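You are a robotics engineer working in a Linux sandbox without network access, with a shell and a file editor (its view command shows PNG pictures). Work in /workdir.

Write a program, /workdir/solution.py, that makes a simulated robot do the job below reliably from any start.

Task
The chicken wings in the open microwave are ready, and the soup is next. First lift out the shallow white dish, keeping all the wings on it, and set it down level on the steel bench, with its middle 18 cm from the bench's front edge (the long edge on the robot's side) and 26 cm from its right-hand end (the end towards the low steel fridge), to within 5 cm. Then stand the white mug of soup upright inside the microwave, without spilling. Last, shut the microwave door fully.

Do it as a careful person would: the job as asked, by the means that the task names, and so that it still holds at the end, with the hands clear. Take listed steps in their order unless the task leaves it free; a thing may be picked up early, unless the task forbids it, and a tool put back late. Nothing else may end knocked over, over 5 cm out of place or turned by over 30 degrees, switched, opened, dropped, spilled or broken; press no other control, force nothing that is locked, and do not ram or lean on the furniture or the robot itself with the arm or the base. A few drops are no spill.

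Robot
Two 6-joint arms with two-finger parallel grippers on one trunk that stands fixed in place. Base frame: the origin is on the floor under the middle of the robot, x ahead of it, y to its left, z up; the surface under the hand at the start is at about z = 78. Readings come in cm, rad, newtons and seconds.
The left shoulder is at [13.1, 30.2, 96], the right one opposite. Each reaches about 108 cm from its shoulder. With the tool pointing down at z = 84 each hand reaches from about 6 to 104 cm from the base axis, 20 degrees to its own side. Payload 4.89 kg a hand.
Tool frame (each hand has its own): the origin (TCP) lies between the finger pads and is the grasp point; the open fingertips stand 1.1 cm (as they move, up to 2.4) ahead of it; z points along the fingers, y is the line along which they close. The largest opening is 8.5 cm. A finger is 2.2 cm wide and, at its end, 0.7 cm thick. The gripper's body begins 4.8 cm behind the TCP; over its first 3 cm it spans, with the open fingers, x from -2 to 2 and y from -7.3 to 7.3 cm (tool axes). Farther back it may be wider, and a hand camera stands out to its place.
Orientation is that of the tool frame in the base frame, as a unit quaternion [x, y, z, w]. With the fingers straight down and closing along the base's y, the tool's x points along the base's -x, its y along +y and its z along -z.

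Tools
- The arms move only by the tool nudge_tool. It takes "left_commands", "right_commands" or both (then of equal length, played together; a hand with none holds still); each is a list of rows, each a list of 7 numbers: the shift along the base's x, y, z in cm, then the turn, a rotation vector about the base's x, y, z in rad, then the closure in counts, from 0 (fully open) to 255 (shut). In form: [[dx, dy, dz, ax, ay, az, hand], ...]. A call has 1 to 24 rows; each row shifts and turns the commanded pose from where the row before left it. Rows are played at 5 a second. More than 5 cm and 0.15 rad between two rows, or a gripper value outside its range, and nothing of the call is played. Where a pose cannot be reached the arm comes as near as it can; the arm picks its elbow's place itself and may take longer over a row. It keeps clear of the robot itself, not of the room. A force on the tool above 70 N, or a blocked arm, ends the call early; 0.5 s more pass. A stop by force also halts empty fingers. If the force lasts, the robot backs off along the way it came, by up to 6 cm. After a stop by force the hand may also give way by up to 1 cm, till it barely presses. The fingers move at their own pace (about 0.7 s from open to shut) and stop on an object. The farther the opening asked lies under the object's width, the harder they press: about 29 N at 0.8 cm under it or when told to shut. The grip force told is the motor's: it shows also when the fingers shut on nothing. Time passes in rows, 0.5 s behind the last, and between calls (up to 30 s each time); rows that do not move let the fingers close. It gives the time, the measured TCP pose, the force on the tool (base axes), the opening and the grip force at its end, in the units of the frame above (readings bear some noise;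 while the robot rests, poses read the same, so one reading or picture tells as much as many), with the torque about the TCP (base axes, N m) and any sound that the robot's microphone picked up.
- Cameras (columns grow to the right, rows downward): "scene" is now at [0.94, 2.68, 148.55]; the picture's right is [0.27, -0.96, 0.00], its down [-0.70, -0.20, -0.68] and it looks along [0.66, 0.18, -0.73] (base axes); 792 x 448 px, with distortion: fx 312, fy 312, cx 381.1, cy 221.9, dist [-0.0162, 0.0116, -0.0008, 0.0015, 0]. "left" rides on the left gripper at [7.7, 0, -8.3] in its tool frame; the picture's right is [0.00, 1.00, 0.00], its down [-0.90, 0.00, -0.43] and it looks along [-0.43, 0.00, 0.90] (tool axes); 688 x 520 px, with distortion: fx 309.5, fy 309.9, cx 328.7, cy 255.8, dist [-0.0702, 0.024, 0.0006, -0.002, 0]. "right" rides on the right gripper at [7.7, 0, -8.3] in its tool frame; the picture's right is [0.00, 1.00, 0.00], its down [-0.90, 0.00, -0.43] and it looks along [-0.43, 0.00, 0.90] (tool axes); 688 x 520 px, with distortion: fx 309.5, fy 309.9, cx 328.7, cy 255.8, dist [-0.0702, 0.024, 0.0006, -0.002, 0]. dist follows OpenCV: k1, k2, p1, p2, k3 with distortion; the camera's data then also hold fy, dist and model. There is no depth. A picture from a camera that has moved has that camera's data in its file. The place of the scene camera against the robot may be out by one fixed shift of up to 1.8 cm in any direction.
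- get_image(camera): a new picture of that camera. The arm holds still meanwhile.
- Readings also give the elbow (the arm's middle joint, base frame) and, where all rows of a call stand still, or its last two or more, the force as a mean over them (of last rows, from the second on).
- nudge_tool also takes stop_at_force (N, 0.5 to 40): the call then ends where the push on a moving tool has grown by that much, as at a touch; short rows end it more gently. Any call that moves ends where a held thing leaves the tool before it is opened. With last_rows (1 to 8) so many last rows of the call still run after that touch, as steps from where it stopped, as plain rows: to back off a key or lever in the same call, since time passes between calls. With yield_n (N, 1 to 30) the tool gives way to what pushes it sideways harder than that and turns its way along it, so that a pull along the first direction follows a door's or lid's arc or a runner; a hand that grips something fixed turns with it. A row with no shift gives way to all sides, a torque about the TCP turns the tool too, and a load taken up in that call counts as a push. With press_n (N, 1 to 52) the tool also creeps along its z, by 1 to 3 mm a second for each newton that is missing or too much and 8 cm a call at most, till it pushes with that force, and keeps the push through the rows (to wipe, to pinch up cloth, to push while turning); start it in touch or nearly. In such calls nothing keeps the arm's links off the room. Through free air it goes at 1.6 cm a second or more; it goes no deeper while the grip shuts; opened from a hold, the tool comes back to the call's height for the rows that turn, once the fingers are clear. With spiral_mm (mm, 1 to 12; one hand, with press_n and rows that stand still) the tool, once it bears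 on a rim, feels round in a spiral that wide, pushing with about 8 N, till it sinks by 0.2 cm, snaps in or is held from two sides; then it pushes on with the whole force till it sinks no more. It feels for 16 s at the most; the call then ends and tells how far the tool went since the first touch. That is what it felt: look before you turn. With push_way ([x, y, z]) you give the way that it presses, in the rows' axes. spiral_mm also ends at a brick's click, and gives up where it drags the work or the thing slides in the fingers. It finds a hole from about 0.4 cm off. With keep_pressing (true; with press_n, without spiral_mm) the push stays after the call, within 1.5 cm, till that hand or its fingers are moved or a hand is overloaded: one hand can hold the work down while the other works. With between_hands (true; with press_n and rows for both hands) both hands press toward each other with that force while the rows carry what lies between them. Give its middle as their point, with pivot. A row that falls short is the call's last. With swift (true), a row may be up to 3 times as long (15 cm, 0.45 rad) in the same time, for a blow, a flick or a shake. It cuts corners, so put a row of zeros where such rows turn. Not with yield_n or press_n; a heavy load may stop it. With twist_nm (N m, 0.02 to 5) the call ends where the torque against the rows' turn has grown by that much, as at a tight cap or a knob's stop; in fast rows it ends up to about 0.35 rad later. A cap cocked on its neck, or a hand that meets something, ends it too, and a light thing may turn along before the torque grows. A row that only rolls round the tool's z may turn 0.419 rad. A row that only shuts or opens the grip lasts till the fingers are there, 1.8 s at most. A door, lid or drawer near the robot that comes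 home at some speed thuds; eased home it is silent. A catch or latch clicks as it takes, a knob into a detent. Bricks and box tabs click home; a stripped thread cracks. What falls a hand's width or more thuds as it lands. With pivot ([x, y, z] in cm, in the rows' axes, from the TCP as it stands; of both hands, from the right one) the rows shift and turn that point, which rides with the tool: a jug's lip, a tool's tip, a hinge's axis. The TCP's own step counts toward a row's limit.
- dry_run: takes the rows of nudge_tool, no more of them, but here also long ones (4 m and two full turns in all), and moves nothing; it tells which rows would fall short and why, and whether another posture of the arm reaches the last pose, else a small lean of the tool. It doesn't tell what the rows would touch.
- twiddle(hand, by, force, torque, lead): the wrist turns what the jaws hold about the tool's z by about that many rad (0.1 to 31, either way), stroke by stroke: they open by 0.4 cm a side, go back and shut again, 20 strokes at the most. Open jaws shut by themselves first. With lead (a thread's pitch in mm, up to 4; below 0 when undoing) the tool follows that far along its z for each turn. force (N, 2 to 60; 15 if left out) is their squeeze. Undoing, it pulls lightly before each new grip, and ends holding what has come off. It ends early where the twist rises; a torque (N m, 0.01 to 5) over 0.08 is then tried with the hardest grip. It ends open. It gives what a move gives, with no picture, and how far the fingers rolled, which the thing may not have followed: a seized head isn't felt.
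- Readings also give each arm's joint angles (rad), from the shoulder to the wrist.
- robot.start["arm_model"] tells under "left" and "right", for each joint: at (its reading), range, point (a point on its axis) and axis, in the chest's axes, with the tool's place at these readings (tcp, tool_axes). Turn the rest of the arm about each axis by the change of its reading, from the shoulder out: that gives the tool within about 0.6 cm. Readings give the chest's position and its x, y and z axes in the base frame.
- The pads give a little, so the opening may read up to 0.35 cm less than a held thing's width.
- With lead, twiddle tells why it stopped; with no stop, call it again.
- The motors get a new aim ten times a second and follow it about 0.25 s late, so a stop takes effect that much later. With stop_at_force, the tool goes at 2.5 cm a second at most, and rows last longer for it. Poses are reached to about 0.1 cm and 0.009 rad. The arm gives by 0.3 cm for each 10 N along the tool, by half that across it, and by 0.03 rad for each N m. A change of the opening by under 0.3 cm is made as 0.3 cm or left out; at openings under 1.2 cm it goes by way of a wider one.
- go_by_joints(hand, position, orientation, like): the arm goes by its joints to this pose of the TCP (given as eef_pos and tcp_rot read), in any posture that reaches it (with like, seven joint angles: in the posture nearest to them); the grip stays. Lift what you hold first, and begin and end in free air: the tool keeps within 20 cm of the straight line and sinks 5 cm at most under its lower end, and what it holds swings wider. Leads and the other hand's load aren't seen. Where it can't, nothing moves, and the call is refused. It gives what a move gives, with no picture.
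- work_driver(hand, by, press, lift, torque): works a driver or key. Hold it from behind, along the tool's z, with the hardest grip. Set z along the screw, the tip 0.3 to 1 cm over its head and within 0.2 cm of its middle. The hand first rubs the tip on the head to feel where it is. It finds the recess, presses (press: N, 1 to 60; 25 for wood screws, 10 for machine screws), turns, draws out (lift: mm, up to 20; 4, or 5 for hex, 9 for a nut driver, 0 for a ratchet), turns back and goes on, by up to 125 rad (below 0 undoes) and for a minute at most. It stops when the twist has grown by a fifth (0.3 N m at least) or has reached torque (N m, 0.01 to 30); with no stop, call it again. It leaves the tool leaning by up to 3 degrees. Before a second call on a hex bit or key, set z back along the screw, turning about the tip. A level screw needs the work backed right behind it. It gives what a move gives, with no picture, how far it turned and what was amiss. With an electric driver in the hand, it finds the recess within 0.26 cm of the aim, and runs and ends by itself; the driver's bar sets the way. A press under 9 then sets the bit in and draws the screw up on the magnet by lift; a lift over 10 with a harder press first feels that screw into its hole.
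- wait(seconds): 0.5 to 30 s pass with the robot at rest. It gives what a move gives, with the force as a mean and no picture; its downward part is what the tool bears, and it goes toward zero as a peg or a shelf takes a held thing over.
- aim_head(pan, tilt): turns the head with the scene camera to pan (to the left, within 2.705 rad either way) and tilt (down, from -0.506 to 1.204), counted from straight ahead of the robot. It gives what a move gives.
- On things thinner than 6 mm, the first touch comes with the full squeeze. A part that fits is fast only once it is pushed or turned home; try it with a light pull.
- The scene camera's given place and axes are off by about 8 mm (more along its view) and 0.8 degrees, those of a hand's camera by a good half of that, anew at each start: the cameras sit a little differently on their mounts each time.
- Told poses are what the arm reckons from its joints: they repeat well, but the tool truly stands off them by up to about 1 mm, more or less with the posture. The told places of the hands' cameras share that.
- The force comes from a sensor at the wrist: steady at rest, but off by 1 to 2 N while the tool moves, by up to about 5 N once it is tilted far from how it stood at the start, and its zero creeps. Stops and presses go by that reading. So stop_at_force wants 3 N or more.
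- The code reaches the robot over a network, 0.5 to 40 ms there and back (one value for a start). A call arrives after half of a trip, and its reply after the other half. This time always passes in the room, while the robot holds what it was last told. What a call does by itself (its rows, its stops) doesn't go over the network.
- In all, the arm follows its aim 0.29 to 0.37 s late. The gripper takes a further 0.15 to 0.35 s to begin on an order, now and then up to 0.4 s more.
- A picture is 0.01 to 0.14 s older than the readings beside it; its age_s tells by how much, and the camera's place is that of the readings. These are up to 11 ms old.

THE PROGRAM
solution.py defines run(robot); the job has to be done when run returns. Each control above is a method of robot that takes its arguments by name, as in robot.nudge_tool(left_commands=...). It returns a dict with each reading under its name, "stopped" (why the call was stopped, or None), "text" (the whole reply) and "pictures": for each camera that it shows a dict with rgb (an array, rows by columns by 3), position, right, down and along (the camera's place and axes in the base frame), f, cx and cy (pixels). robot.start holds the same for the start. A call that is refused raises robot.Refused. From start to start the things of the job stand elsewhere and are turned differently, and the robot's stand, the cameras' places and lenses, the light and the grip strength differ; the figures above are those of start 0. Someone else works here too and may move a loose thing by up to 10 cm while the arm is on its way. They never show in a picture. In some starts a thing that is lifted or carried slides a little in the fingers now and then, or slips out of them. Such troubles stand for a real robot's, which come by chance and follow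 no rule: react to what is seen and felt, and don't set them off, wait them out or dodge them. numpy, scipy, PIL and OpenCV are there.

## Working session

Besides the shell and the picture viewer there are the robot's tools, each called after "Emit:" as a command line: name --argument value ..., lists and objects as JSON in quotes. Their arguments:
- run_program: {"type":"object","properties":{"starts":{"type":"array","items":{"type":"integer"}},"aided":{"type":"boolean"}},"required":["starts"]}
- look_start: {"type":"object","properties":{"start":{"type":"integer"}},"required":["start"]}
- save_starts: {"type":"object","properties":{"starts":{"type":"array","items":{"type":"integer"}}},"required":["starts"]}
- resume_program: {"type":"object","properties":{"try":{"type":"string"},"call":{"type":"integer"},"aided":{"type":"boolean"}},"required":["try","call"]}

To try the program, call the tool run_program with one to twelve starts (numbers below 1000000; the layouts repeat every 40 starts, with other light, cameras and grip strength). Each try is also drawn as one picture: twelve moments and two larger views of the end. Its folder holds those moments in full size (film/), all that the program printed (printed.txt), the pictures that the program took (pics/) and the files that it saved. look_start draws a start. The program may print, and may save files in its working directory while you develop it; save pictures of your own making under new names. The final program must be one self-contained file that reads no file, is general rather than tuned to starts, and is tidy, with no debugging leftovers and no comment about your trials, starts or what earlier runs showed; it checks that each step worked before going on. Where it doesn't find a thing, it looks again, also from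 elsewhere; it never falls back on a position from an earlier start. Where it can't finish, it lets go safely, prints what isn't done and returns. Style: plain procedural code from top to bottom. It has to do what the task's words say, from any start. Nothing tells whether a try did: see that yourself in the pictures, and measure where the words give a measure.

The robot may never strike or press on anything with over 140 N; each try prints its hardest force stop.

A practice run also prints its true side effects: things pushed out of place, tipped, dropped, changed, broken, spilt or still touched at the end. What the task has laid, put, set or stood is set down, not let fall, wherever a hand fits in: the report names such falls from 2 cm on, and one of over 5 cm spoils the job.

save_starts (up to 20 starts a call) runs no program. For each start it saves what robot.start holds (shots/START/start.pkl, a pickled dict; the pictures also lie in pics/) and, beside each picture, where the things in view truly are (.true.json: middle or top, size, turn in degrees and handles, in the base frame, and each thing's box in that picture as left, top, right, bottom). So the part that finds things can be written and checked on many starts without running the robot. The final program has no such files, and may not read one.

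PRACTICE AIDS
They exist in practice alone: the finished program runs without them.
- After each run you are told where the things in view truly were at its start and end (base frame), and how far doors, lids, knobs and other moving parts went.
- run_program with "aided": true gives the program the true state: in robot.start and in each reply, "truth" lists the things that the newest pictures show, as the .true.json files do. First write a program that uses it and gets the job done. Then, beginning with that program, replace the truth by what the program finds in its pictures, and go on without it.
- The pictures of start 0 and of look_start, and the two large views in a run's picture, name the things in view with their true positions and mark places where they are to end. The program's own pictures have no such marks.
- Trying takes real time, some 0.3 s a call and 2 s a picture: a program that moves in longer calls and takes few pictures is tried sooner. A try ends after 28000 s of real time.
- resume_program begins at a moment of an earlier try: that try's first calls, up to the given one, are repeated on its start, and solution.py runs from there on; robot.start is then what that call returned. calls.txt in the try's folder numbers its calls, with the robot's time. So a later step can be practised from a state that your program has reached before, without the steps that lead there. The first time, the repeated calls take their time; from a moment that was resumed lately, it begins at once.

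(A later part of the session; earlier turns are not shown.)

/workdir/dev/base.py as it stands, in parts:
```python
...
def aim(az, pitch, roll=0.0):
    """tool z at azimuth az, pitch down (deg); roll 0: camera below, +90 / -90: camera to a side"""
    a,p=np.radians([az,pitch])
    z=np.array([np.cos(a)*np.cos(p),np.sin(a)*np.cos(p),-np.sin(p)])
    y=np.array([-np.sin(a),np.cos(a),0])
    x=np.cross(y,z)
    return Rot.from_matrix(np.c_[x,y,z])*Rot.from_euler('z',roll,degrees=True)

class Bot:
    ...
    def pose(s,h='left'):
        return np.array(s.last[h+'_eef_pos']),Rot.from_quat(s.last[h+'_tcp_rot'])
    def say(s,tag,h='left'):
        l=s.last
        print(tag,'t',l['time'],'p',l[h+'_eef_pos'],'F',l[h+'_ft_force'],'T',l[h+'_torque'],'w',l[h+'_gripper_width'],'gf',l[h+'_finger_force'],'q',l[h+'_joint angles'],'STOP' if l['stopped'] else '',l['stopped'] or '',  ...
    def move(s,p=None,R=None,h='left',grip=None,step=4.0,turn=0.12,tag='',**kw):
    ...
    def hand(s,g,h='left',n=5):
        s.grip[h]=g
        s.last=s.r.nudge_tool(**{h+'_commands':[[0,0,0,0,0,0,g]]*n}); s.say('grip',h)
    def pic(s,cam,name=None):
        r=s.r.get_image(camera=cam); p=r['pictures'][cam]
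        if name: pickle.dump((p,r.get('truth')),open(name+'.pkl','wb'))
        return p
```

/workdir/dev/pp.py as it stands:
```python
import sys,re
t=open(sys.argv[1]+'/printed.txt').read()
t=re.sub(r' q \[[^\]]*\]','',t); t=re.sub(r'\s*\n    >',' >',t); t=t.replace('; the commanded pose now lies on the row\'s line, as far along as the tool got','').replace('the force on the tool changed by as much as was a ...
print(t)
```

```bash
cd /workdir; python3 dev/pp.py runs/006_start7 | sed 's/ \[\] \[\]//' | sed -n '5,45p' | cut -c1-260; for s in 2 3 4 5 6; do echo == $s; python3 dev/pp.py runs/006_start$s | sed 's/ \[\] \[\]//' | grep -E "^(d |grip|lift|out|over).*dish|click|thud" | cut -c1-200 | sed -E 's/ T \[[^]]*\]//'; done
```

```text
near t 10.3 p [50.56,25.58,91.98] F [0.1,0.2,-0.2] T [-0.02,0.02,0.01] w 8.53 gf 0.1   > mug [48.9,24.9,82.7] -157.0 0
near t 11.2 p [50.74,25.74,91.98] F [-0.2,-0.1,-0.1] T [0.03,-0.04,0.01] w 8.53 gf 0.0  
down t 14.6 p [50.53,25.59,84.98] F [0.1,0.3,0.2] T [-0.04,0.01,0.02] w 8.53 gf 0.0   > mug [48.9,24.9,82.7] -157.0 0
grip t 16.6 p [50.53,25.59,84.99] F [0.0,-0.7,0.4] T [-0.02,-0.02,0.02] w 7.73 gf 23.0   > mug [48.9,24.9,82.7] -157.0 0
lift t 18.2 p [50.63,25.64,88.97] F [0.1,0.4,-4.6] T [-0.03,0.01,-0.01] w 7.73 gf 22.3   > mug [48.9,24.9,86.7] -158.0 0
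mid t 22.7 p [50.72,24.85,89.0] F [0.1,0.1,-4.9] T [0.0,0.01,0.01] w 7.73 gf 22.5  
mid t 27.1 p [50.73,24.07,89.04] F [-0.2,-0.5,-5.2] T [0.06,0.0,0.01] w 7.73 gf 22.7   > mug [52.4,24.5,86.8] 14.0 1
stage t 29.9 p [71.93,24.04,88.94] F [0.1,-0.4,-4.8] T [0.06,0.0,0.01] w 7.73 gf 22.4   > mug [73.6,24.4,86.7] 14.0 1
set t 33.0 p [72.04,24.02,85.02] F [0.9,-0.1,-2.7] T [0.07,0.09,0.02] w 7.73 gf 22.1 STOP stopped in row 13 (left hand): force > mug [73.7,24.4,82.8] 14.0 0
grip t 35.0 p [72.04,24.01,85.02] F [0.3,-0.4,0.2] T [0.08,0.04,0.02] w 8.53 gf 0.1  
up t 36.4 p [71.95,24.01,100.06] F [-0.4,-0.2,-0.6] T [0.05,-0.04,0.0] w 8.53 gf 0.0   > mug [73.7,24.4,82.7] 14.0 0
a t 39.9 p [77.97,23.02,104.98] F [-0.4,0.0,-0.9] T [0.09,-0.08,-0.02] w 1.72 gf 0.0   > wing dish [111.3,31.4,96.7] -90.0 0
b t 42.3 p [92.64,28.27,101.8] F [-0.3,0.0,-1.1] T [0.1,-0.09,0.0] w 1.72 gf 0.0   > wing dish [111.3,31.4,96.7] -90.0 0
c t 43.3 p [98.62,28.25,101.87] F [-0.3,0.0,-0.2] T [0.07,-0.03,-0.01] w 1.72 gf 0.1   > wing dish [111.3,31.4,96.7] -90.0 0
d t 47.5 p [100.67,28.66,98.17] F [-0.3,-1.0,1.6] T [0.21,-0.07,0.06] w 1.72 gf 0.0 STOP stopped in row 18 (left hand): force > wing dish [111.3,31.4,96.7] -90.0 0
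grip t 49.5 p [100.55,28.66,98.1] F [2.3,-0.9,1.3] T [0.29,0.37,-0.1] w 0.4 gf 20.0   > wing dish [111.0,31.7,96.7] -88.0 0
lift t 51.7 p [100.26,28.7,99.21] F [0.0,-0.4,-6.9] T [0.01,0.46,0.01] w 0.63 gf 22.6   > wing dish [110.7,31.9,97.2] -87.0 3
lift t 53.3 p [99.55,28.58,100.33] F [0.0,0.5,-6.4] T [-0.09,0.52,-0.05] w 0.76 gf 22.7   > wing dish [110.0,31.7,97.7] -87.0 7
out t 56.2 p [87.56,26.75,100.29] F [0.3,-0.1,-5.9] T [0.02,0.43,0.03] w 0.76 gf 22.1   > wing dish [98.0,30.0,97.7] -87.0 6
out t 59.1 p [70.59,22.73,100.43] F [0.2,-0.4,-0.9] T [0.17,-0.02,0.04] w 0.0 gf 18.6 STOP stopped in row 12 (left hand): the held thing left the tool; the commanded pose is now the measured one > wing dish [82.3,26.0,84.3] -93.0 34
over t 64.4 p [34.48,-3.09,96.05] F [0.0,0.4,-0.3] T [0.07,0.05,-0.03] w 0.0 gf 18.1   > wing dish [82.6,25.9,84.2] -93.0 33
low t 66.8 p [34.56,-2.9,83.27] F [0.7,0.2,0.3] T [0.05,0.16,0.03] w 0.0 gf 18.1   > wing dish [82.6,25.9,84.2] -93.0 33
set t 69.8 p [34.54,-2.94,80.31] F [-0.3,-0.1,0.7] T [0.05,0.04,-0.01] w 0.0 gf 18.0 STOP stopped in row 12 (left hand): force > wing dish [82.6,25.9,84.2] -93.0 33
lev t 70.8 p [34.57,-2.89,80.34] F [0.0,0.3,-0.3] T [0.05,0.02,-0.02] w 0.0 gf 18.4   > wing dish [82.6,25.9,84.2] -93.0 33
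grip t 72.9 p [34.58,-2.89,80.41] F [1.0,-0.4,1.9] T [0.15,0.0,0.0] w 1.81 gf 0.0   > wing dish [82.6,25.9,84.2] -93.0 33
off t 74.7 p [32.57,-4.83,85.6] F [0.0,0.2,-0.6] T [0.09,0.02,-0.02] w 1.68 gf 0.1   > wing dish [82.6,25.9,84.2] -93.0 33
off t 75.9 p [32.52,-4.81,97.6] F [0.2,0.0,-0.5] T [0.12,0.04,0.0] w 1.68 gf 0.1   > wing dish [82.6,25.9,84.2] -93.0 33
pre t 78.9 p [61.94,20.85,99.18] F [0.1,0.3,-1.2] T [0.22,-0.1,-0.02] w 8.53 gf 0.1   > mug [72.6,24.1,82.7] 16.0 0
pre t 81.2 p [63.89,21.43,89.22] F [0.0,0.5,-1.0] T [0.2,-0.1,-0.04] w 8.53 gf 0.1   > mug [72.6,24.1,82.7] 16.0 0
in t 85.1 p [70.56,23.53,85.59] F [0.0,0.6,-0.7] T [0.18,-0.06,-0.06] w 8.53 gf 0.1   > mug [72.6,24.1,82.7] 16.0 0
grip t 87.1 p [70.53,23.57,85.62] F [-0.1,3.1,-0.5] T [0.19,-0.1,0.07] w 7.77 gf 22.8   > mug [72.6,24.1,82.8] 15.0 0
lift t 88.3 p [70.61,23.48,87.43] F [-1.1,0.0,-8.1] T [0.19,-0.01,-0.03] w 7.77 gf 22.2   > mug [72.2,23.8,84.3] 16.0 7
up t 91.6 p [79.98,25.93,104.44] F [-1.6,0.6,-4.9] T [0.24,-0.08,-0.02] w 7.77 gf 22.2   [('heard','thud,thud,thud,thud')] ['heard: thud,thud,thud,thud'] > mug [81.7,26.3,101.4] 17.0 6
fw t 94.4 p [96.0,29.47,104.39] F [-3.5,1.7,-2.0] T [0.25,0.04,-0.08] w 7.73 gf 21.8   > mug [96.4,29.5,101.3] 17.0 26
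in t 97.2 p [108.09,31.44,104.14] F [-0.5,0.1,-5.6] T [0.25,-0.19,-0.04] w 7.73 gf 22.6   > mug [107.8,31.3,101.2] 17.0 37
set t 99.2 p [108.06,31.48,102.89] F [0.1,0.3,-4.0] T [0.23,-0.15,-0.01] w 7.73 gf 21.6 STOP stopped in row 7 (left hand): force > mug [107.8,31.3,99.9] 18.0 37
grip t 101.3 p [108.06,31.47,102.89] F [0.5,0.4,-1.0] T [0.19,-0.08,-0.05] w 8.53 gf 0.1   > mug [108.1,31.2,99.8] 20.0 40
back t 103.7 p [99.36,28.9,102.91] F [-0.1,0.5,-1.3] T [0.24,-0.12,-0.07] w 8.53 gf 0.1   > mug [108.2,30.7,99.8] 20.0 41
back t 105.7 p [75.01,22.98,107.99] F [0.1,0.7,-1.1] T [0.22,-0.09,-0.07] w 8.53 gf 0.0   > mug [108.2,30.7,99.8] 20.0 41
d0 t 108.4 p [49.91,27.99,134.98] F [-0.3,-0.2,-0.7] T [0.13,-0.06,-0.01] w 0.0 gf 16.4  
d1 t 110.8 p [60.5,59.69,136.73] F [-0.4,-0.7,-0.9] T [0.04,-0.15,0.07] w 0.0 gf 16.3  
== 2
d t 48.4 p [100.57,28.68,98.09] F [1.2,-1.3,0.0] w 1.67 gf 0.1 STOP stopped in row 18 (left hand): force > wing dish [111.2,31.4,96.7] -90.0 0
grip t 50.6 p [100.54,28.67,98.01] F [3.8,-1.0,0.1] w 0.41 gf 30.1   > wing dish [111.1,31.7,96.7] -88.0 0
lift t 52.5 p [100.13,28.69,99.2] F [2.2,-1.1,-6.3] w 0.41 gf 29.8   > wing dish [110.7,31.9,98.5] -88.0 4
lift t 54.8 p [99.65,28.73,100.17] F [2.6,-0.8,-7.2] w 0.41 gf 29.8   > wing dish [110.2,31.9,99.5] -88.0 4
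out t 57.6 p [87.59,26.6,100.23] F [2.6,-1.4,-7.4] w 0.41 gf 30.0   > wing dish [98.1,29.8,99.5] -88.0 3
out t 60.6 p [70.57,22.65,100.23] F [2.2,-1.2,-7.5] w 0.41 gf 29.9   > wing dish [81.1,25.8,99.5] -87.0 3
over t 66.0 p [34.68,-2.86,96.14] F [0.8,-1.1,-6.3] w 0.41 gf 29.3   > wing dish [42.1,5.2,95.5] -57.0 4
grip t 75.1 p [34.55,-2.9,80.92] F [1.4,-1.2,0.0] w 1.67 gf 0.0   > wing dish [42.2,5.2,79.4] -57.0 0
th4 t 134.2 p [91.19,19.38,122.74] F [3.1,-0.8,-2.3] w 0.0 gf 26.3   [('heard','click')] ['heard: click'] > microwave door [96.9,32.4,108.2] -0.0
== 3
d t 42.3 p [100.77,48.7,98.04] F [0.1,-0.1,1.3] w 1.64 gf 0.0 STOP stopped in row 18 (left hand): force > wing dish [111.3,51.4,96.7] -90.0 0
grip t 44.6 p [100.68,48.69,98.0] F [2.4,-0.2,0.9] w 0.41 gf 25.1   > wing dish [111.2,51.7,96.7] -88.0 0
lift t 46.6 p [100.34,48.72,99.12] F [-0.6,-0.9,-6.8] w 0.56 gf 26.8   > wing dish [110.9,51.9,97.7] -87.0 1
lift t 49.2 p [99.69,48.66,100.24] F [-0.2,-0.5,-6.8] w 0.56 gf 27.0   > wing dish [110.2,51.8,98.9] -87.0 1
out t 52.1 p [87.76,46.75,100.29] F [-0.2,0.5,-6.6] w 0.6 gf 27.4   > wing dish [98.3,49.8,98.4] -88.0 3
out t 55.2 p [70.81,42.59,100.2] F [-0.2,-0.3,-6.8] w 0.64 gf 27.1   > wing dish [81.3,45.7,98.3] -87.0 3
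over t 60.5 p [34.41,17.05,96.14] F [0.0,0.2,-6.5] w 0.69 gf 27.5   > wing dish [41.9,25.0,93.9] -57.0 5
grip t 70.0 p [34.54,17.06,80.77] F [-1.0,-0.2,3.3] w 1.68 gf 0.0   > wing dish [42.0,25.1,79.4] -57.0 0
th2 t 132.4 p [92.39,39.15,122.67] F [0.2,-0.4,0.0] w 0.0 gf 21.5   [('heard','click')] ['heard: click'] > microwave door [96.9,52.3,108.2] 0.0
== 4
d t 41.2 p [100.66,38.69,98.1] F [-0.8,-0.8,2.4] w 1.63 gf 0.1 STOP stopped in row 18 (left hand): force > wing dish [111.3,41.4,96.7] -90.0 0
grip t 43.5 p [100.55,38.71,98.11] F [0.9,-1.8,2.2] w 0.4 gf 26.1   > wing dish [111.1,41.7,96.7] -88.0 0
lift t 45.4 p [100.23,38.7,99.18] F [-0.8,-0.8,-4.9] w 0.6 gf 27.6   > wing dish [110.7,41.9,97.5] -87.0 2
lift t 48.0 p [99.55,38.67,100.39] F [-0.6,-0.3,-5.2] w 0.6 gf 28.2   > wing dish [110.1,41.8,98.6] -88.0 2
out t 50.9 p [87.64,36.75,100.31] F [-0.7,-0.6,-4.5] w 0.65 gf 29.1   > wing dish [98.2,39.9,98.3] -87.0 3
out t 54.0 p [70.6,32.67,100.26] F [-0.2,-0.7,-5.0] w 0.65 gf 29.3   > wing dish [81.1,35.8,98.2] -87.0 4
over t 59.6 p [34.48,7.17,95.92] F [-1.2,-0.9,-4.6] w 0.72 gf 28.8   > wing dish [41.8,15.3,93.5] -56.0 5
grip t 69.0 p [34.53,7.09,80.78] F [-0.8,-0.9,3.4] w 1.68 gf 0.0   > wing dish [42.0,15.2,79.4] -56.0 0
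th2 t 130.9 p [92.35,29.24,122.67] F [-1.3,-0.4,1.4] w 0.0 gf 23.1   [('heard','click')] ['heard: click'] > microwave door [96.9,42.3,108.2] 0.0
== 5
d t 40.0 p [100.83,28.75,97.86] F [-0.4,-1.1,0.9] w 1.65 gf 0.1 STOP stopped in row 18 (left hand): force > wing dish [111.3,31.4,96.7] -90.0 0
grip t 43.1 p [100.7,28.72,97.71] F [0.6,0.2,0.1] w 0.41 gf 24.3   > wing dish [111.1,31.8,96.7] -87.0 0
lift t 45.0 p [100.43,28.71,98.98] F [-0.2,-0.2,-6.4] w 0.65 gf 26.2   > wing dish [110.9,31.9,97.6] -87.0 2
lift t 46.5 p [99.72,28.73,99.95] F [0.0,-0.8,-6.6] w 0.65 gf 26.9   > wing dish [110.2,31.9,98.5] -87.0 2
out t 49.5 p [87.71,26.74,99.92] F [-0.3,-0.8,-6.0] w 0.68 gf 27.1   > wing dish [98.2,29.8,98.1] -87.0 4
out t 52.8 p [70.71,22.77,99.98] F [-0.1,-0.7,-6.7] w 0.73 gf 26.9   > wing dish [81.1,25.9,98.0] -87.0 5
over t 59.1 p [34.62,-2.98,96.02] F [0.0,-0.8,-5.5] w 0.76 gf 26.5   > wing dish [42.0,5.0,93.5] -57.0 7
grip t 67.5 p [34.55,-2.9,80.68] F [0.3,-1.2,2.6] w 1.67 gf 0.0   > wing dish [41.9,5.2,79.4] -56.0 0
th2 t 131.7 p [92.4,19.21,122.67] F [-1.2,-0.6,-1.0] w 0.0 gf 20.6   [('heard','click')] ['heard: click'] > microwave door [96.9,32.3,108.2] 0.0
== 6
d t 47.5 p [100.68,28.72,98.1] F [-1.8,0.8,3.1] w 1.65 gf 0.0 STOP stopped in row 18 (left hand): force > wing dish [111.3,31.4,96.7] -90.0 0
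grip t 49.6 p [100.58,28.74,98.0] F [0.0,0.1,3.6] w 0.4 gf 39.5   > wing dish [111.1,31.8,96.7] -88.0 0
lift t 51.3 p [100.23,28.71,99.15] F [-1.1,0.8,-4.0] w 0.4 gf 39.3   > wing dish [110.7,31.8,98.6] -87.0 4
lift t 53.0 p [99.59,28.79,100.18] F [-1.3,0.7,-3.8] w 0.4 gf 39.6   > wing dish [110.1,31.9,99.6] -87.0 4
out t 56.0 p [87.57,26.68,100.22] F [-1.5,1.0,-3.9] w 0.4 gf 39.8   > wing dish [98.1,29.9,99.5] -87.0 3
out t 59.0 p [70.64,22.71,100.19] F [-1.2,0.8,-4.2] w 0.4 gf 39.7   > wing dish [81.1,25.8,99.5] -87.0 3
over t 64.2 p [34.42,-2.85,96.07] F [-1.4,0.6,-3.3] w 0.4 gf 39.5   > wing dish [41.9,5.2,95.4] -57.0 4
grip t 72.5 p [34.65,-2.99,80.65] F [-1.3,0.5,5.2] w 1.68 gf 0.2   > wing dish [42.1,5.1,79.4] -56.0 0
th2 t 135.2 p [92.41,19.22,122.76] F [-1.7,1.2,2.6] w 0.0 gf 34.4   [('heard','click')] ['heard: click'] > microwave door [96.9,32.3,108.2] -0.0
```

```bash
cd /workdir; cat > dev/common.py <<'E'
import sys
LOG=open('log.txt','w')
_print=print
def print(*a): _print(*a,file=LOG,flush=True)
def dirv(az): return np.array([np.cos(np.radians(az)),np.sin(np.radians(az)),0])
def wrap(a): return (a+180)%360-180
T={}; Z=np.array([0,0,1.])
def upd(r):
    for t in r.get('truth') or []: T[t['name']]=t
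def show(b,name='wing dish'):
    upd(b.last); t=T[name]; print('    >',name,t['centre'],t.get('yaw'),t.get('tilt'),t.get('now'))
def cnt(w): return int(round(255*(1-w/8.5)))
E
cat > dev/e4.py <<'E'
def run(robot):
    b=Bot(robot); upd(robot.start); by=T['prep bench']['top'][1]
    b.move([42,-45,125],None,h='right',tag='r')
    az=12; R=aim(az,62,90); z=R.as_matrix()[:,2]; u=dirv(az)
    b.move([50,by-20,115],aim(az,62,40),tag='a')
    b.move([78,by-20,105],R,grip=205,tag='a'); b.pic('left'); b.last=robot.wait(seconds=0.5); show(b)
    D=lambda: np.array(T['wing dish']['centre'])*[1,1,0]+95.3*Z
    P=D()+0.9*Z-10.05*u-2.4*z
    b.move(P-4*z,R,tag='c'); show(b)
    b.move(P+1.2*z,R,step=0.3,stop_at_force=7,tag='d'); show(b)
    b.hand(255); P=b.pose()[0]
    b.move(P+0.4*Z,R,tag='lift'); b.move(P+0.4*Z-6*u,R,step=0.8,tag='drag'); b.move(P-6*u,R,tag='down'); b.hand(205); show(b)
    b.move(P-6*u-5*z,R,tag='off'); show(b)
    for p,e in ((50,0.3),(40,0.6),(30,0.8),(20,1.0),(0,2.0)):
        print('=== pitch',p)
        R=aim(az,p,90); z=R.as_matrix()[:,2]
        c1=D()-10.8*u+2.7*Z; c2=D()-9.75*u; L=(c2-c1)@z; gap=abs((c2-c1)@R.as_matrix()[:,1])
        P=(c1+c2)/2+(L/2+e-2.35)*z
        b.move(P-6*z+Z,R,grip=cnt(gap+1.2),tag='pre'); b.move(P-4*z,R,tag='pre'); b.move(P,R,step=0.4,stop_at_force=8,tag='in'); show(b)
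        b.hand(255); show(b); b.pic('left')
        b.move(P+2*Z,R,step=0.4,tag='lift'); show(b)
        b.move(P+4.5*Z,R,step=0.6,tag='lift'); show(b); b.pic('left')
        b.last=robot.wait(seconds=10); b.say('wait'); show(b)
        rows=[[0,0,s*1.0,0,0,0,255] for s in (1,1,-1,-1)*4]
        b.last=robot.nudge_tool(left_commands=rows); b.say('shake'); show(b)
        b.move(P,R,step=0.5,tag='down'); b.hand(cnt(gap+1.5)); b.move(P-6*z,R,step=1,tag='off'); show(b)
E
sed -i "s#open(sys.argv\[1\]+'/printed.txt')#open(sys.argv[1]+'/log.txt')#; s#^print(t)#print(t.replace(' [] []','').replace('wing dish','').replace('STOP stopped in row','STOP').replace(' (left hand)',''))#" dev/pp.py
cat dev/base.py dev/common.py dev/e4.py > solution.py
```

```text
(no output)
```

Emit:
run_program --starts '[7]' --aided true

```text
start 7: the program ran to its end; ended at 181 s after 78 calls; force stops 0; side effects: none; picture: runs/007_start7/film.png
truly, at the start (base frame, cm): wing dish middle [111.3, 31.4, 96.7], turned -90.0 degrees; prep bench top [59.5, 43.0, 78.0], turned -90.0 degrees; mug middle [48.9, 24.9, 82.7], turned -157.0 degrees; microwave top [118.9, 33.8, 95.3], turned -90.0 degrees; microwave door middle [75.4, 52.3, 108.2], turned to 85.0 degrees (shut 0.0, open 105.0)
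truly, at the end (base frame, cm): wing dish middle [104.9, 30.1, 96.7], turned -90.0 degrees; mug middle [48.9, 24.9, 82.7], turned -157.0 degrees; microwave top [118.9, 33.8, 95.3], turned -90.0 degrees; microwave door middle [75.4, 52.3, 108.2], turned to 85.0 degrees (shut 0.0, open 105.0); chicken drumette middle [99.5, 27.5, 97.5], turned 104.0 degrees; air filter flap middle [98.6, 27.1, 89.6], turned to 0.0 degrees (shut 0.0, open 60.0); chicken wing flat middle [102.5, 28.7, 97.3], turned -70.0 degrees; chicken drumette middle [101.0, 35.2, 97.4], turned 33.0 degrees; chicken drumette middle [105.7, 30.5, 97.6], turned 117.0 degrees; chicken wing flat middle [106.2, 23.9, 97.4], turned -165.0 degrees; double portion key middle [96.0, 7.8, 97.2], slid to -0.0 (shut 0.0, open 0.2); chicken wing flat middle [109.0, 31.5, 97.5], turned -67.0 degrees; start key middle [96.0, 7.8, 99.8], slid to -0.0 (shut 0.0, open 0.2); stop key middle [96.0, 7.8, 103.1], slid to -0.0 (shut 0.0, open 0.2); time key middle [96.0, 7.8, 105.9], slid to -0.0 (shut 0.0, open 0.2); number nine key middle [96.0, 5.5, 100.0], slid to -0.0 (shut 0.0, open 0.2)
truly, parts that move: microwave door turns from 0 (shut) to 105 (open) degrees: 85 at the start, 85 to 85 on the way, 85 at the end; time key slides from 0 (shut) to 2 (open) mm: -0 at the start, -0 to -0 on the way, -0 at the end; stop key slides from 0 (shut) to 2 (open) mm: -0 at the start, -0 to -0 on the way, -0 at the end; full power key slides from 0 (shut) to 2 (open) mm: -0 at the start, -0 to -0 on the way, -0 at the end; start key slides from 0 (shut) to 2 (open) mm: -0 at the start, -0 to -0 on the way, -0 at the end; medium power key slides from 0 (shut) to 2 (open) mm: -0 at the start, -0 to -0 on the way, -0 at the end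; double portion key slides from 0 (shut) to 2 (open) mm: -0 at the start, -0 to -0 on the way, -0 at the end; half power key slides from 0 (shut) to 2 (open) mm: -0 at the start, -0 to -0 on the way, -0 at the end
```

```bash
cd /workdir; python3 dev/pp.py runs/007_start7 | grep -v "^pre" | cut -c1-200
```

```text
r t 2.9 p [41.97,-44.99,124.98] F [0.2,0.4,0.2] T [-0.06,0.04,0.0] w 8.53 gf 0.0  
a t 4.7 p [49.99,22.97,115.0] F [0.1,0.4,-0.9] T [0.03,-0.03,-0.04] w 8.53 gf 0.1  
a t 6.9 p [78.03,22.95,104.99] F [0.1,0.1,-0.5] T [0.05,-0.01,-0.02] w 1.64 gf 0.2   >  [111.3,31.4,96.7] -90.0 0
c t 9.8 p [98.44,28.66,102.0] F [-0.5,-0.4,-0.1] T [0.13,-0.04,0.0] w 1.64 gf 0.0   >  [111.3,31.4,96.7] -90.0 0
d t 13.8 p [100.66,29.1,98.14] F [0.1,0.2,0.6] T [0.02,-0.06,-0.03] w 1.64 gf 0.0 STOP 18: force >  [111.3,31.4,96.7] -90.0 0
grip t 15.9 p [100.65,29.11,98.05] F [0.5,0.0,0.5] T [0.16,0.35,-0.04] w 0.4 gf 20.3  
lift t 16.7 p [100.59,29.1,98.19] F [0.2,0.3,-5.7] T [-0.09,0.51,-0.07] w 0.4 gf 20.7  
drag t 18.9 p [94.73,27.92,98.68] F [0.2,-0.1,-6.2] T [0.02,0.49,0.01] w 0.53 gf 21.7  
down t 19.8 p [94.75,27.81,98.1] F [-0.4,0.4,-5.4] T [-0.07,0.39,-0.03] w 0.44 gf 20.5  
grip t 21.8 p [94.86,27.84,98.11] F [0.1,0.0,-0.2] T [0.08,0.01,0.0] w 1.68 gf 0.0   >  [105.5,30.3,96.7] -89.0 0
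off t 22.8 p [92.41,27.4,102.44] F [0.4,0.7,-0.9] T [0.02,-0.01,-0.06] w 1.68 gf 0.1   >  [105.5,30.3,96.7] -89.0 0
=== pitch 50
in t 27.9 p [95.07,28.03,97.14] F [-0.4,0.1,0.1] T [0.08,-0.04,-0.01] w 2.08 gf 0.0   >  [105.5,30.3,96.7] -89.0 0
grip t 29.9 p [95.07,28.08,97.29] F [1.8,0.6,1.9] T [0.11,-0.05,-0.02] w 0.88 gf 23.0   >  [105.4,30.3,96.7] -89.0 0
lift t 31.6 p [94.91,28.01,98.96] F [-0.7,0.0,-6.6] T [0.02,0.5,-0.02] w 1.05 gf 22.8   >  [105.2,30.1,97.4] -90.0 5
lift t 33.2 p [95.1,28.03,101.68] F [-0.1,0.0,-7.4] T [0.03,0.49,0.0] w 1.32 gf 22.8   >  [105.2,30.2,99.0] -89.0 11
wait t 43.7 p [95.1,28.03,101.67] F [-0.1,-0.1,-7.4] T [0.03,0.5,0.0] w 1.36 gf 23.0   >  [105.2,30.2,98.7] -89.0 13
shake t 47.6 p [95.09,28.07,101.66] F [-1.1,-0.1,-4.9] T [0.08,0.15,0.01] w 1.36 gf 22.5   >  [105.2,30.2,98.7] -89.0 13
down t 50.1 p [94.99,28.08,97.35] F [-0.4,0.1,-1.4] T [-0.11,0.38,-0.03] w 0.88 gf 22.5  
grip t 52.1 p [94.99,28.07,97.15] F [0.2,0.1,-0.6] T [0.12,0.02,0.01] w 2.44 gf 0.1  
off t 53.9 p [91.31,27.26,101.81] F [0.6,0.1,-1.1] T [0.15,-0.03,-0.02] w 2.44 gf 0.1   >  [105.4,30.2,96.7] -89.0 0
=== pitch 40
in t 58.6 p [94.95,27.98,96.87] F [-0.1,-0.3,-1.1] T [0.21,-0.11,0.04] w 2.44 gf 0.0   >  [105.4,30.2,96.7] -89.0 0
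grip t 60.8 p [94.95,28.0,96.94] F [1.0,0.8,1.8] T [-0.14,0.23,-0.06] w 1.24 gf 21.7   >  [105.2,30.2,96.9] -89.0 2
lift t 62.7 p [95.02,27.94,98.86] F [0.3,0.4,-7.5] T [0.03,0.47,-0.05] w 1.41 gf 22.5   >  [105.2,30.1,97.5] -89.0 5
lift t 64.5 p [94.94,28.05,101.45] F [0.0,0.3,-7.5] T [0.03,0.51,-0.05] w 1.55 gf 22.5   >  [105.1,30.3,99.1] -89.0 10
wait t 75.0 p [94.94,28.07,101.44] F [-0.3,0.3,-8.0] T [0.04,0.41,-0.05] w 1.55 gf 23.0   >  [105.1,30.3,99.1] -89.0 10
shake t 78.8 p [94.99,28.03,101.43] F [-0.2,0.4,-6.7] T [0.01,0.57,-0.02] w 1.55 gf 23.1   >  [105.1,30.2,99.1] -89.0 10
down t 81.2 p [94.98,28.01,97.12] F [0.5,-0.1,-0.7] T [0.2,0.25,0.03] w 1.47 gf 19.8  
grip t 83.3 p [94.95,28.03,97.03] F [-0.1,0.3,-0.8] T [0.15,-0.09,-0.02] w 2.92 gf 0.1  
off t 85.1 p [90.5,27.01,100.75] F [0.2,0.6,-1.2] T [0.14,-0.1,-0.05] w 2.92 gf 0.0   >  [105.2,30.3,96.7] -89.0 0
=== pitch 30
in t 89.6 p [94.76,28.05,96.82] F [-0.3,0.7,-1.1] T [0.16,-0.14,-0.07] w 2.92 gf 0.0   >  [105.2,30.3,96.7] -89.0 0
grip t 91.6 p [94.81,28.06,97.02] F [3.1,0.7,1.8] T [0.13,0.04,-0.04] w 1.6 gf 22.5   >  [105.1,30.3,96.8] -89.0 1
lift t 93.2 p [94.75,28.12,98.59] F [0.4,0.6,-7.7] T [0.05,0.51,-0.05] w 1.55 gf 22.3   >  [105.1,30.2,98.0] -90.0 1
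lift t 94.9 p [94.81,28.05,101.56] F [-0.3,0.3,-4.6] T [0.12,0.12,-0.05] w 2.16 gf 5.8   >  [105.0,30.1,98.7] -89.0 13
wait t 105.4 p [94.79,28.06,101.46] F [-0.2,0.1,-5.0] T [0.12,0.18,-0.03] w 2.16 gf 22.8   >  [105.0,30.1,98.7] -89.0 13
shake t 109.2 p [94.77,28.09,101.44] F [-0.8,0.5,-5.6] T [0.1,0.19,-0.03] w 2.16 gf 22.9   >  [105.0,30.2,98.7] -89.0 13
down t 111.9 p [94.8,28.09,97.09] F [1.4,0.4,0.7] T [0.15,0.17,-0.05] w 1.64 gf 21.7  
grip t 115.1 p [94.8,28.09,97.09] F [0.1,0.5,-0.5] T [0.17,-0.04,-0.05] w 3.32 gf 0.0  
off t 117.0 p [89.73,26.98,99.56] F [0.5,0.5,-1.1] T [0.19,-0.06,-0.05] w 3.32 gf 0.0   >  [105.1,30.2,96.7] -90.0 0
=== pitch 20
in t 121.6 p [94.67,27.94,96.84] F [0.1,0.8,-0.9] T [0.21,-0.1,-0.08] w 3.32 gf 0.1   >  [105.1,30.2,96.7] -90.0 0
grip t 123.8 p [94.72,27.96,97.03] F [1.8,0.9,2.2] T [0.16,0.14,-0.08] w 1.99 gf 23.4   >  [105.1,30.2,96.7] -90.0 0
lift t 126.3 p [94.59,28.06,98.59] F [0.3,0.4,-7.0] T [0.08,0.56,-0.04] w 1.95 gf 22.7   >  [105.0,30.3,98.3] -89.0 1
lift t 128.0 p [94.76,28.0,101.26] F [0.2,0.2,-7.5] T [0.11,0.52,-0.03] w 1.95 gf 23.1   >  [105.1,30.3,101.1] -89.0 1
wait t 138.5 p [94.76,28.0,101.24] F [0.3,0.2,-7.6] T [0.12,0.5,-0.01] w 1.95 gf 22.7   >  [105.1,30.3,101.1] -89.0 1
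shake t 142.3 p [94.71,28.03,101.29] F [-0.3,0.4,-6.8] T [0.09,0.58,-0.03] w 1.95 gf 23.0   >  [105.1,30.3,101.1] -89.0 1
down t 145.0 p [94.67,28.0,96.96] F [0.3,1.1,-3.2] T [-0.11,0.32,-0.05] w 1.95 gf 23.0  
grip t 148.3 p [94.66,28.03,96.85] F [0.2,0.5,-1.3] T [0.23,-0.13,-0.03] w 3.72 gf 0.1  
off t 150.1 p [89.23,26.77,98.72] F [0.3,1.3,-1.4] T [0.2,-0.13,-0.15] w 3.72 gf 0.0   >  [105.1,30.2,96.7] -90.0 0
=== pitch 0
in t 154.8 p [95.23,28.15,96.61] F [0.3,0.8,-0.9] T [0.29,-0.11,-0.09] w 3.99 gf 0.1   >  [105.1,30.2,96.7] -90.0 0
grip t 156.8 p [95.24,28.16,96.72] F [0.3,0.6,1.7] T [0.23,0.06,-0.06] w 2.69 gf 22.3   >  [105.1,30.2,96.7] -90.0 0
lift t 158.5 p [95.2,28.2,98.51] F [-0.2,0.9,-7.6] T [0.21,0.45,-0.09] w 2.69 gf 22.7   >  [105.1,30.3,98.5] -90.0 0
lift t 160.1 p [95.21,28.03,101.12] F [0.1,0.8,-7.6] T [0.2,0.41,-0.08] w 2.69 gf 23.2   >  [104.8,30.1,101.1] -90.0 0
wait t 170.6 p [95.21,28.03,101.13] F [0.1,1.0,-7.6] T [0.2,0.41,-0.14] w 2.69 gf 23.1   >  [104.8,30.1,101.1] -90.0 0
shake t 174.5 p [95.17,28.08,101.16] F [-0.3,0.8,-6.9] T [0.18,0.51,-0.11] w 2.69 gf 22.9   >  [104.8,30.1,101.2] -90.0 0
down t 177.1 p [95.33,28.04,96.69] F [-0.2,0.5,-6.4] T [0.15,0.43,-0.04] w 2.69 gf 22.7  
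grip t 179.1 p [95.33,28.04,96.68] F [0.1,0.6,-0.5] T [0.29,-0.05,-0.06] w 4.24 gf 0.0  
off t 181.1 p [89.34,26.86,96.72] F [-0.1,0.5,-0.9] T [0.33,-0.09,-0.05] w 4.24 gf 0.2   >  [104.9,30.1,96.7] -90.0 0
```

```bash
cd /workdir; cat > dev/e5.py <<'E'
def poll(b,name,n,rows):
    out=[]
    for k in range(n):
        b.last=l=b.r.nudge_tool(left_commands=[rows[k%len(rows)]]*2); upd(l); t=T[name]
        out.append((l['time'],l['left_finger_force'],l['left_gripper_width'],round(t['centre'][2]-l['left_eef_pos'][2],1),t['tilt'],l['stopped'],l.get('heard')))
        if l['stopped']: break
    prev=None
    for o in out:
        if prev is None or o is out[-1] or abs(o[1]-prev[1])>3 or abs(o[3]-prev[3])>0.25 or abs(o[4]-prev[4])>1 or o[5] or o[6]: print('P',name,*[x for x in o if x is not None]); prev=o
def run(robot):
    b=Bot(robot); upd(robot.start); by=T['prep bench']['top'][1]
    b.move([42,-45,125],None,h='right',tag='r')
    az=12; R=aim(az,62,90); z=R.as_matrix()[:,2]; u=dirv(az)
    b.move([50,by-20,115],aim(az,62,40),tag='a')
    b.move([78,by-20,105],R,grip=205,tag='a'); b.pic('left'); b.last=robot.wait(seconds=0.5); show(b)
    D=lambda: np.array(T['wing dish']['centre'])*[1,1,0]+95.3*Z
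    P=D()+0.9*Z-10.05*u-2.4*z
    b.move(P-4*z,R,tag='c'); show(b); P=D()+0.9*Z-10.05*u-2.4*z; b.move(P-4*z,R,tag='c')
    b.move(P+1.2*z,R,step=0.3,stop_at_force=7,tag='d'); show(b)
    b.hand(255); P=b.pose()[0]
    b.move(P+0.2*Z-6*u,R,step=0.8,tag='drag'); b.hand(205); show(b)
    b.move(P-6*u-5*z,R,tag='off'); show(b)
    for p,e in ((15,1.4),):
        R=aim(az,p,90); z=R.as_matrix()[:,2]
        c1=D()-10.8*u+2.7*Z; c2=D()-9.75*u; L=(c2-c1)@z; gap=abs((c2-c1)@R.as_matrix()[:,1])
        P=(c1+c2)/2+(L/2+e-2.35)*z
        b.move(P-6*z+Z,R,grip=cnt(gap+1.2),tag='pre'); b.move(P-4*z,R,tag='pre'); b.move(P,R,step=0.4,stop_at_force=8,tag='in'); show(b)
        b.hand(255); show(b); b.pic('left')
        b.move(P+5*Z,R,step=1,tag='lift'); show(b)
        poll(b,'wing dish',32,[[0,0,1.5,0,0,0,255],[-1,0,0,0,0,0,255],[0,0,-1.5,0,0,0,255],[1,0,0,0,0,0,255]])
        b.move(P,R,step=0.5,tag='down'); b.hand(cnt(gap+1.5)); b.move(P-6*z,R,step=1,tag='off'); show(b)
    b.move([55,by-22,115],aim(0,70),grip=0,tag='a')
    def mug():
        m=T['mug']; return (np.array(m['centre'])-1.9*dirv(m['yaw']))*[1,1,0],m['yaw']
    m,h=mug(); a=wrap(2*h)/2
    b.move(m+105*Z,aim(a,90),tag='over'); b.pic('left'); b.last=robot.wait(seconds=0.5); show(b,'mug'); m,h=mug(); a=wrap(2*h)/2
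    b.move(m+92*Z,aim(a,90),tag='near'); show(b,'mug'); m,h=mug(); b.move(m+92*Z,aim(a,90),tag='near')
    b.move(m+84.5*Z,aim(a,90),step=0.5,stop_at_force=6,tag='down'); b.hand(255); show(b,'mug')
    b.move(m+89*Z,aim(a,90),step=1,tag='lift'); show(b,'mug')
    poll(b,'mug',32,[[0,0,1.5,0,0,0,255],[0,-2,0,0,0,0,255],[0,0,-1.5,0,0,0,255],[0,2,0,0,0,0,255]])
    b.move(m+84*Z,aim(a,90),step=0.4,stop_at_force=4,tag='set'); b.hand(0); b.move(m+100*Z,aim(a,90),tag='up')
E
cat dev/base.py dev/common.py dev/e5.py > solution.py
```

```text
(no output)
```

Emit:
run_program --starts '[1,7,8,9,10,11]' --aided true

```text
start 1: the program ran to its end; ended at 130 s after 97 calls; force stops 0; side effects: none; picture: runs/008_start1/film.png
truly, at the start (base frame, cm): wing dish middle [111.3, 31.4, 96.7], turned -90.0 degrees; prep bench top [59.5, 43.0, 78.0], turned -90.0 degrees; mug middle [40.4, 30.7, 82.7], turned 124.0 degrees; microwave door middle [75.4, 52.3, 108.2], turned to 85.0 degrees (shut 0.0, open 105.0)
truly, at the end (base frame, cm): wing dish middle [105.4, 30.2, 96.7], turned -90.0 degrees; prep bench top [59.5, 43.0, 78.0], turned -90.0 degrees; mug middle [40.4, 30.3, 82.7], turned 124.0 degrees; microwave door middle [75.4, 52.3, 108.2], turned to 85.0 degrees (shut 0.0, open 105.0); microfibre cloth middle [59.5, 39.5, 78.3], its own corners [[51.4, 46.6, 78.1], [51.4, 46.0, 78.3], [51.8, 46.1, 78.4], [52.1, 46.4, 78.6]], 27% lying open; utensil drawer middle [42.5, 14.0, 66.7], slid to 0.0 (shut 0.0, open 36.0); tongs middle [36.5, 60.5, 79.5], turned -90.0 degrees
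truly, parts that move: microwave door turns from 0 (shut) to 105 (open) degrees: 85 at the start, 85 to 85 on the way, 85 at the end; stop key slides from 0 (shut) to 2 (open) mm: -0 at the start, -0 to -0 on the way, -0 at the end; full power key slides from 0 (shut) to 2 (open) mm: -0 at the start, -0 to -0 on the way, -0 at the end; start key slides from 0 (shut) to 2 (open) mm: -0 at the start, -0 to -0 on the way, -0 at the end; medium power key slides from 0 (shut) to 2 (open) mm: -0 at the start, -0 to -0 on the way, -0 at the end; double portion key slides from 0 (shut) to 2 (open) mm: -0 at the start, -0 to -0 on the way, -0 at the end; half power key slides from 0 (shut) to 2 (open) mm: -0 at the start, -0 to -0 on the way, -0 at the end; number seven key slides from 0 (shut) to 2 (open) mm: -0 at the start, -0 to -0 on the way, -0 at the end

start 7: the program ran to its end; ended at 130 s after 95 calls; force stops 0; side effects: wing tipped; wing tipped; wing tipped; wing tipped; wing tipped; wing was pushed out of place; picture: runs/008_start7/film.png
truly, at the start (base frame, cm): wing dish middle [111.3, 31.4, 96.7], turned -90.0 degrees; prep bench top [59.5, 43.0, 78.0], turned -90.0 degrees; mug middle [48.9, 24.9, 82.7], turned -157.0 degrees; microwave top [118.9, 33.8, 95.3], turned -90.0 degrees; microwave door middle [75.4, 52.3, 108.2], turned to 85.0 degrees (shut 0.0, open 105.0)
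truly, at the end (base frame, cm): wing dish middle [88.0, 30.4, 79.4], turned 10.0 degrees; prep bench top [59.5, 43.0, 78.0], turned -90.0 degrees; mug middle [48.9, 24.9, 82.7], turned -157.0 degrees; microwave top [118.9, 33.8, 95.3], turned -90.0 degrees; microwave door middle [75.4, 52.3, 108.2], turned to 85.0 degrees (shut 0.0, open 105.0); microfibre cloth middle [59.5, 39.5, 78.3], its own corners [[51.4, 46.6, 78.1], [51.4, 46.0, 78.3], [51.8, 46.1, 78.4], [52.1, 46.4, 78.6]], 27% lying open; chicken wing flat middle [73.2, 21.3, 79.5], turned 177.0 degrees; chicken drumette middle [73.2, 27.8, 79.1], turned -120.0 degrees; chicken wing flat middle [73.6, 35.1, 79.6], turned 33.0 degrees; chicken drumette middle [71.2, 40.5, 79.1], turned -120.0 degrees; chicken drumette middle [76.7, 23.7, 79.9], turned -51.0 degrees; utensil drawer middle [42.5, 14.0, 66.7], slid to 0.0 (shut 0.0, open 36.0); chicken wing flat middle [80.5, 29.0, 80.0], turned 112.0 degrees; chicken drumette middle [81.0, 17.5, 80.2], turned 107.0 degrees; side plate middle [80.4, 10.6, 79.0], turned -86.0 degrees; tongs middle [36.5, 60.5, 79.5], turned -90.0 degrees
truly, parts that move: microwave door turns from 0 (shut) to 105 (open) degrees: 85 at the start, 85 to 85 on the way, 85 at the end; time key slides from 0 (shut) to 2 (open) mm: -0 at the start, -0 to -0 on the way, -0 at the end; stop key slides from 0 (shut) to 2 (open) mm: -0 at the start, -0 to -0 on the way, -0 at the end; full power key slides from 0 (shut) to 2 (open) mm: -0 at the start, -0 to -0 on the way, -0 at the end; start key slides from 0 (shut) to 2 (open) mm: -0 at the start, -0 to -0 on the way, -0 at the end; medium power key slides from 0 (shut) to 2 (open) mm: -0 at the start, -0 to -0 on the way, -0 at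 the end; double portion key slides from 0 (shut) to 2 (open) mm: -0 at the start, -0 to -0 on the way, -0 at the end; half power key slides from 0 (shut) to 2 (open) mm: -0 at the start, -0 to -0 on the way, -0 at the end

start 8: the program ran to its end; ended at 140 s after 97 calls; force stops 0; side effects: none; picture: runs/008_start8/film.png
truly, at the start (base frame, cm): wing dish middle [111.3, 31.4, 96.7], turned -90.0 degrees; prep bench top [59.5, 43.0, 78.0], turned -90.0 degrees; mug middle [38.7, 28.6, 82.7], turned -108.0 degrees; microwave door middle [75.4, 52.3, 108.2], turned to 85.0 degrees (shut 0.0, open 105.0)
truly, at the end (base frame, cm): wing dish middle [106.1, 30.3, 96.7], turned -89.0 degrees; prep bench top [59.5, 43.0, 78.0], turned -90.0 degrees; mug middle [38.9, 28.7, 82.7], turned -108.0 degrees; microwave door middle [75.4, 52.3, 108.2], turned to 85.0 degrees (shut 0.0, open 105.0); microfibre cloth middle [59.5, 39.5, 78.3], its own corners [[51.4, 46.6, 78.1], [51.4, 46.0, 78.3], [51.8, 46.1, 78.4], [52.1, 46.4, 78.6]], 27% lying open; tongs middle [36.5, 60.5, 79.5], turned -90.0 degrees; utensil drawer middle [42.5, 14.0, 66.7], slid to 0.0 (shut 0.0, open 36.0)
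truly, parts that move: microwave door turns from 0 (shut) to 105 (open) degrees: 85 at the start, 85 to 85 on the way, 85 at the end; time key slides from 0 (shut) to 2 (open) mm: -0 at the start, -0 to -0 on the way, -0 at the end; stop key slides from 0 (shut) to 2 (open) mm: -0 at the start, -0 to -0 on the way, -0 at the end; full power key slides from 0 (shut) to 2 (open) mm: -0 at the start, -0 to -0 on the way, -0 at the end; start key slides from 0 (shut) to 2 (open) mm: -0 at the start, -0 to -0 on the way, -0 at the end; medium power key slides from 0 (shut) to 2 (open) mm: -0 at the start, -0 to -0 on the way, -0 at the end; half power key slides from 0 (shut) to 2 (open) mm: -0 at the start, -0 to -0 on the way, -0 at the end; double portion key slides from 0 (shut) to 2 (open) mm: -0 at the start, -0 to -0 on the way, -0 at the end

start 9: the program ran to its end; ended at 135 s after 97 calls; force stops 0; side effects: wing tipped; wing was pushed out of place; wing dish was let fall 2 cm into its place; picture: runs/008_start9/film.png
truly, at the start (base frame, cm): wing dish middle [111.2, 31.4, 96.7], turned -90.0 degrees; prep bench top [59.5, 43.0, 78.0], turned -90.0 degrees; mug middle [40.5, 30.9, 82.7], turned 64.0 degrees; microwave door middle [75.4, 52.3, 108.2], turned to 85.0 degrees (shut 0.0, open 105.0)
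truly, at the end (base frame, cm): wing dish middle [104.9, 30.0, 96.7], turned -89.0 degrees; prep bench top [59.5, 43.0, 78.0], turned -90.0 degrees; mug middle [40.5, 30.8, 82.7], turned 64.0 degrees; microwave door middle [75.4, 52.3, 108.2], turned to 85.0 degrees (shut 0.0, open 105.0); microfibre cloth middle [59.5, 39.5, 78.3], its own corners [[51.4, 46.6, 78.1], [51.3, 46.0, 78.3], [51.8, 46.1, 78.4], [52.1, 46.4, 78.6]], 27% lying open; utensil drawer middle [42.5, 14.0, 66.7], slid to 0.0 (shut 0.0, open 36.0); tongs middle [36.5, 60.5, 79.5], turned -90.0 degrees
truly, parts that move: microwave door turns from 0 (shut) to 105 (open) degrees: 85 at the start, 85 to 85 on the way, 85 at the end; start key slides from 0 (shut) to 2 (open) mm: -0 at the start, -0 to -0 on the way, -0 at the end; half power key slides from 0 (shut) to 2 (open) mm: -0 at the start, -0 to -0 on the way, -0 at the end; double portion key slides from 0 (shut) to 2 (open) mm: -0 at the start, -0 to -0 on the way, -0 at the end; number five key slides from 0 (shut) to 2 (open) mm: -0 at the start, -0 to -0 on the way, -0 at the end; defrost key slides from 0 (shut) to 2 (open) mm: -0 at the start, -0 to -0 on the way, -0 at the end; number nine key slides from 0 (shut) to 2 (open) mm: -0 at the start, -0 to -0 on the way, -0 at the end; air filter flap turns from 0 (shut) to 60 (open) degrees: 0 at the start, 0 to 0 on the way, 0 at the end

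start 10: the program ran to its end; ended at 140 s after 97 calls; force stops 0; side effects: none; picture: runs/008_start10/film.png
truly, at the start (base frame, cm): wing dish middle [111.3, 41.4, 96.7], turned -90.0 degrees; prep bench top [59.5, 53.0, 78.0], turned -90.0 degrees; mug middle [32.7, 47.0, 82.7], turned 169.0 degrees; microwave door middle [75.4, 62.3, 108.2], turned to 85.0 degrees (shut 0.0, open 105.0)
truly, at the end (base frame, cm): wing dish middle [105.6, 40.3, 96.7], turned -89.0 degrees; prep bench top [59.5, 53.0, 78.0], turned -90.0 degrees; mug middle [32.7, 47.0, 82.7], turned 170.0 degrees; microwave door middle [75.4, 62.3, 108.2], turned to 85.0 degrees (shut 0.0, open 105.0); tongs middle [36.5, 70.5, 79.5], turned -90.0 degrees; microfibre cloth middle [59.5, 49.5, 78.3], its own corners [[51.4, 56.6, 78.1], [51.4, 56.0, 78.3], [51.8, 56.1, 78.4], [52.1, 56.4, 78.6]], 27% lying open; utensil drawer middle [42.5, 24.0, 66.7], slid to 0.0 (shut 0.0, open 36.0)
truly, parts that move: microwave door turns from 0 (shut) to 105 (open) degrees: 85 at the start, 85 to 85 on the way, 85 at the end; time key slides from 0 (shut) to 2 (open) mm: -0 at the start, -0 to -0 on the way, -0 at the end; stop key slides from 0 (shut) to 2 (open) mm: -0 at the start, -0 to -0 on the way, -0 at the end; full power key slides from 0 (shut) to 2 (open) mm: -0 at the start, -0 to -0 on the way, -0 at the end; start key slides from 0 (shut) to 2 (open) mm: -0 at the start, -0 to -0 on the way, -0 at the end; medium power key slides from 0 (shut) to 2 (open) mm: -0 at the start, -0 to -0 on the way, -0 at the end; half power key slides from 0 (shut) to 2 (open) mm: -0 at the start, -0 to -0 on the way, -0 at the end; double portion key slides from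 0 (shut) to 2 (open) mm: -0 at the start, -0 to -0 on the way, -0 at the end

start 11: the program ran to its end; ended at 134 s after 97 calls; force stops 0; side effects: none; picture: runs/008_start11/film.png
truly, at the start (base frame, cm): wing dish middle [111.3, 31.4, 96.7], turned -90.0 degrees; prep bench top [59.5, 43.0, 78.0], turned -90.0 degrees; mug middle [54.8, 24.0, 82.7], turned 1.0 degrees; microwave door middle [75.4, 52.3, 108.2], turned to 85.0 degrees (shut 0.0, open 105.0)
truly, at the end (base frame, cm): wing dish middle [105.7, 30.3, 96.7], turned -90.0 degrees; prep bench top [59.5, 43.0, 78.0], turned -90.0 degrees; mug middle [54.8, 24.0, 82.7], turned 1.0 degrees; microwave door middle [75.4, 52.3, 108.2], turned to 85.0 degrees (shut 0.0, open 105.0); microfibre cloth middle [59.5, 39.5, 78.3], its own corners [[51.4, 46.6, 78.1], [51.4, 46.0, 78.3], [51.8, 46.1, 78.4], [52.1, 46.4, 78.6]], 27% lying open; utensil drawer middle [42.5, 14.0, 66.7], slid to 0.0 (shut 0.0, open 36.0); side plate middle [80.5, 11.0, 79.0], turned -90.0 degrees; dial middle [64.0, -15.0, 82.8], turned to 0.0 degrees (shut 0.0, open 355.0)
truly, parts that move: microwave door turns from 0 (shut) to 105 (open) degrees: 85 at the start, 85 to 85 on the way, 85 at the end; time key slides from 0 (shut) to 2 (open) mm: -0 at the start, -0 to -0 on the way, -0 at the end; stop key slides from 0 (shut) to 2 (open) mm: -0 at the start, -0 to -0 on the way, -0 at the end; full power key slides from 0 (shut) to 2 (open) mm: -0 at the start, -0 to -0 on the way, -0 at the end; start key slides from 0 (shut) to 2 (open) mm: -0 at the start, -0 to -0 on the way, -0 at the end; medium power key slides from 0 (shut) to 2 (open) mm: -0 at the start, -0 to -0 on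 the way, -0 at the end; double portion key slides from 0 (shut) to 2 (open) mm: -0 at the start, -0 to -0 on the way, -0 at the end; half power key slides from 0 (shut) to 2 (open) mm: -0 at the start, -0 to -0 on the way, -0 at the end
```

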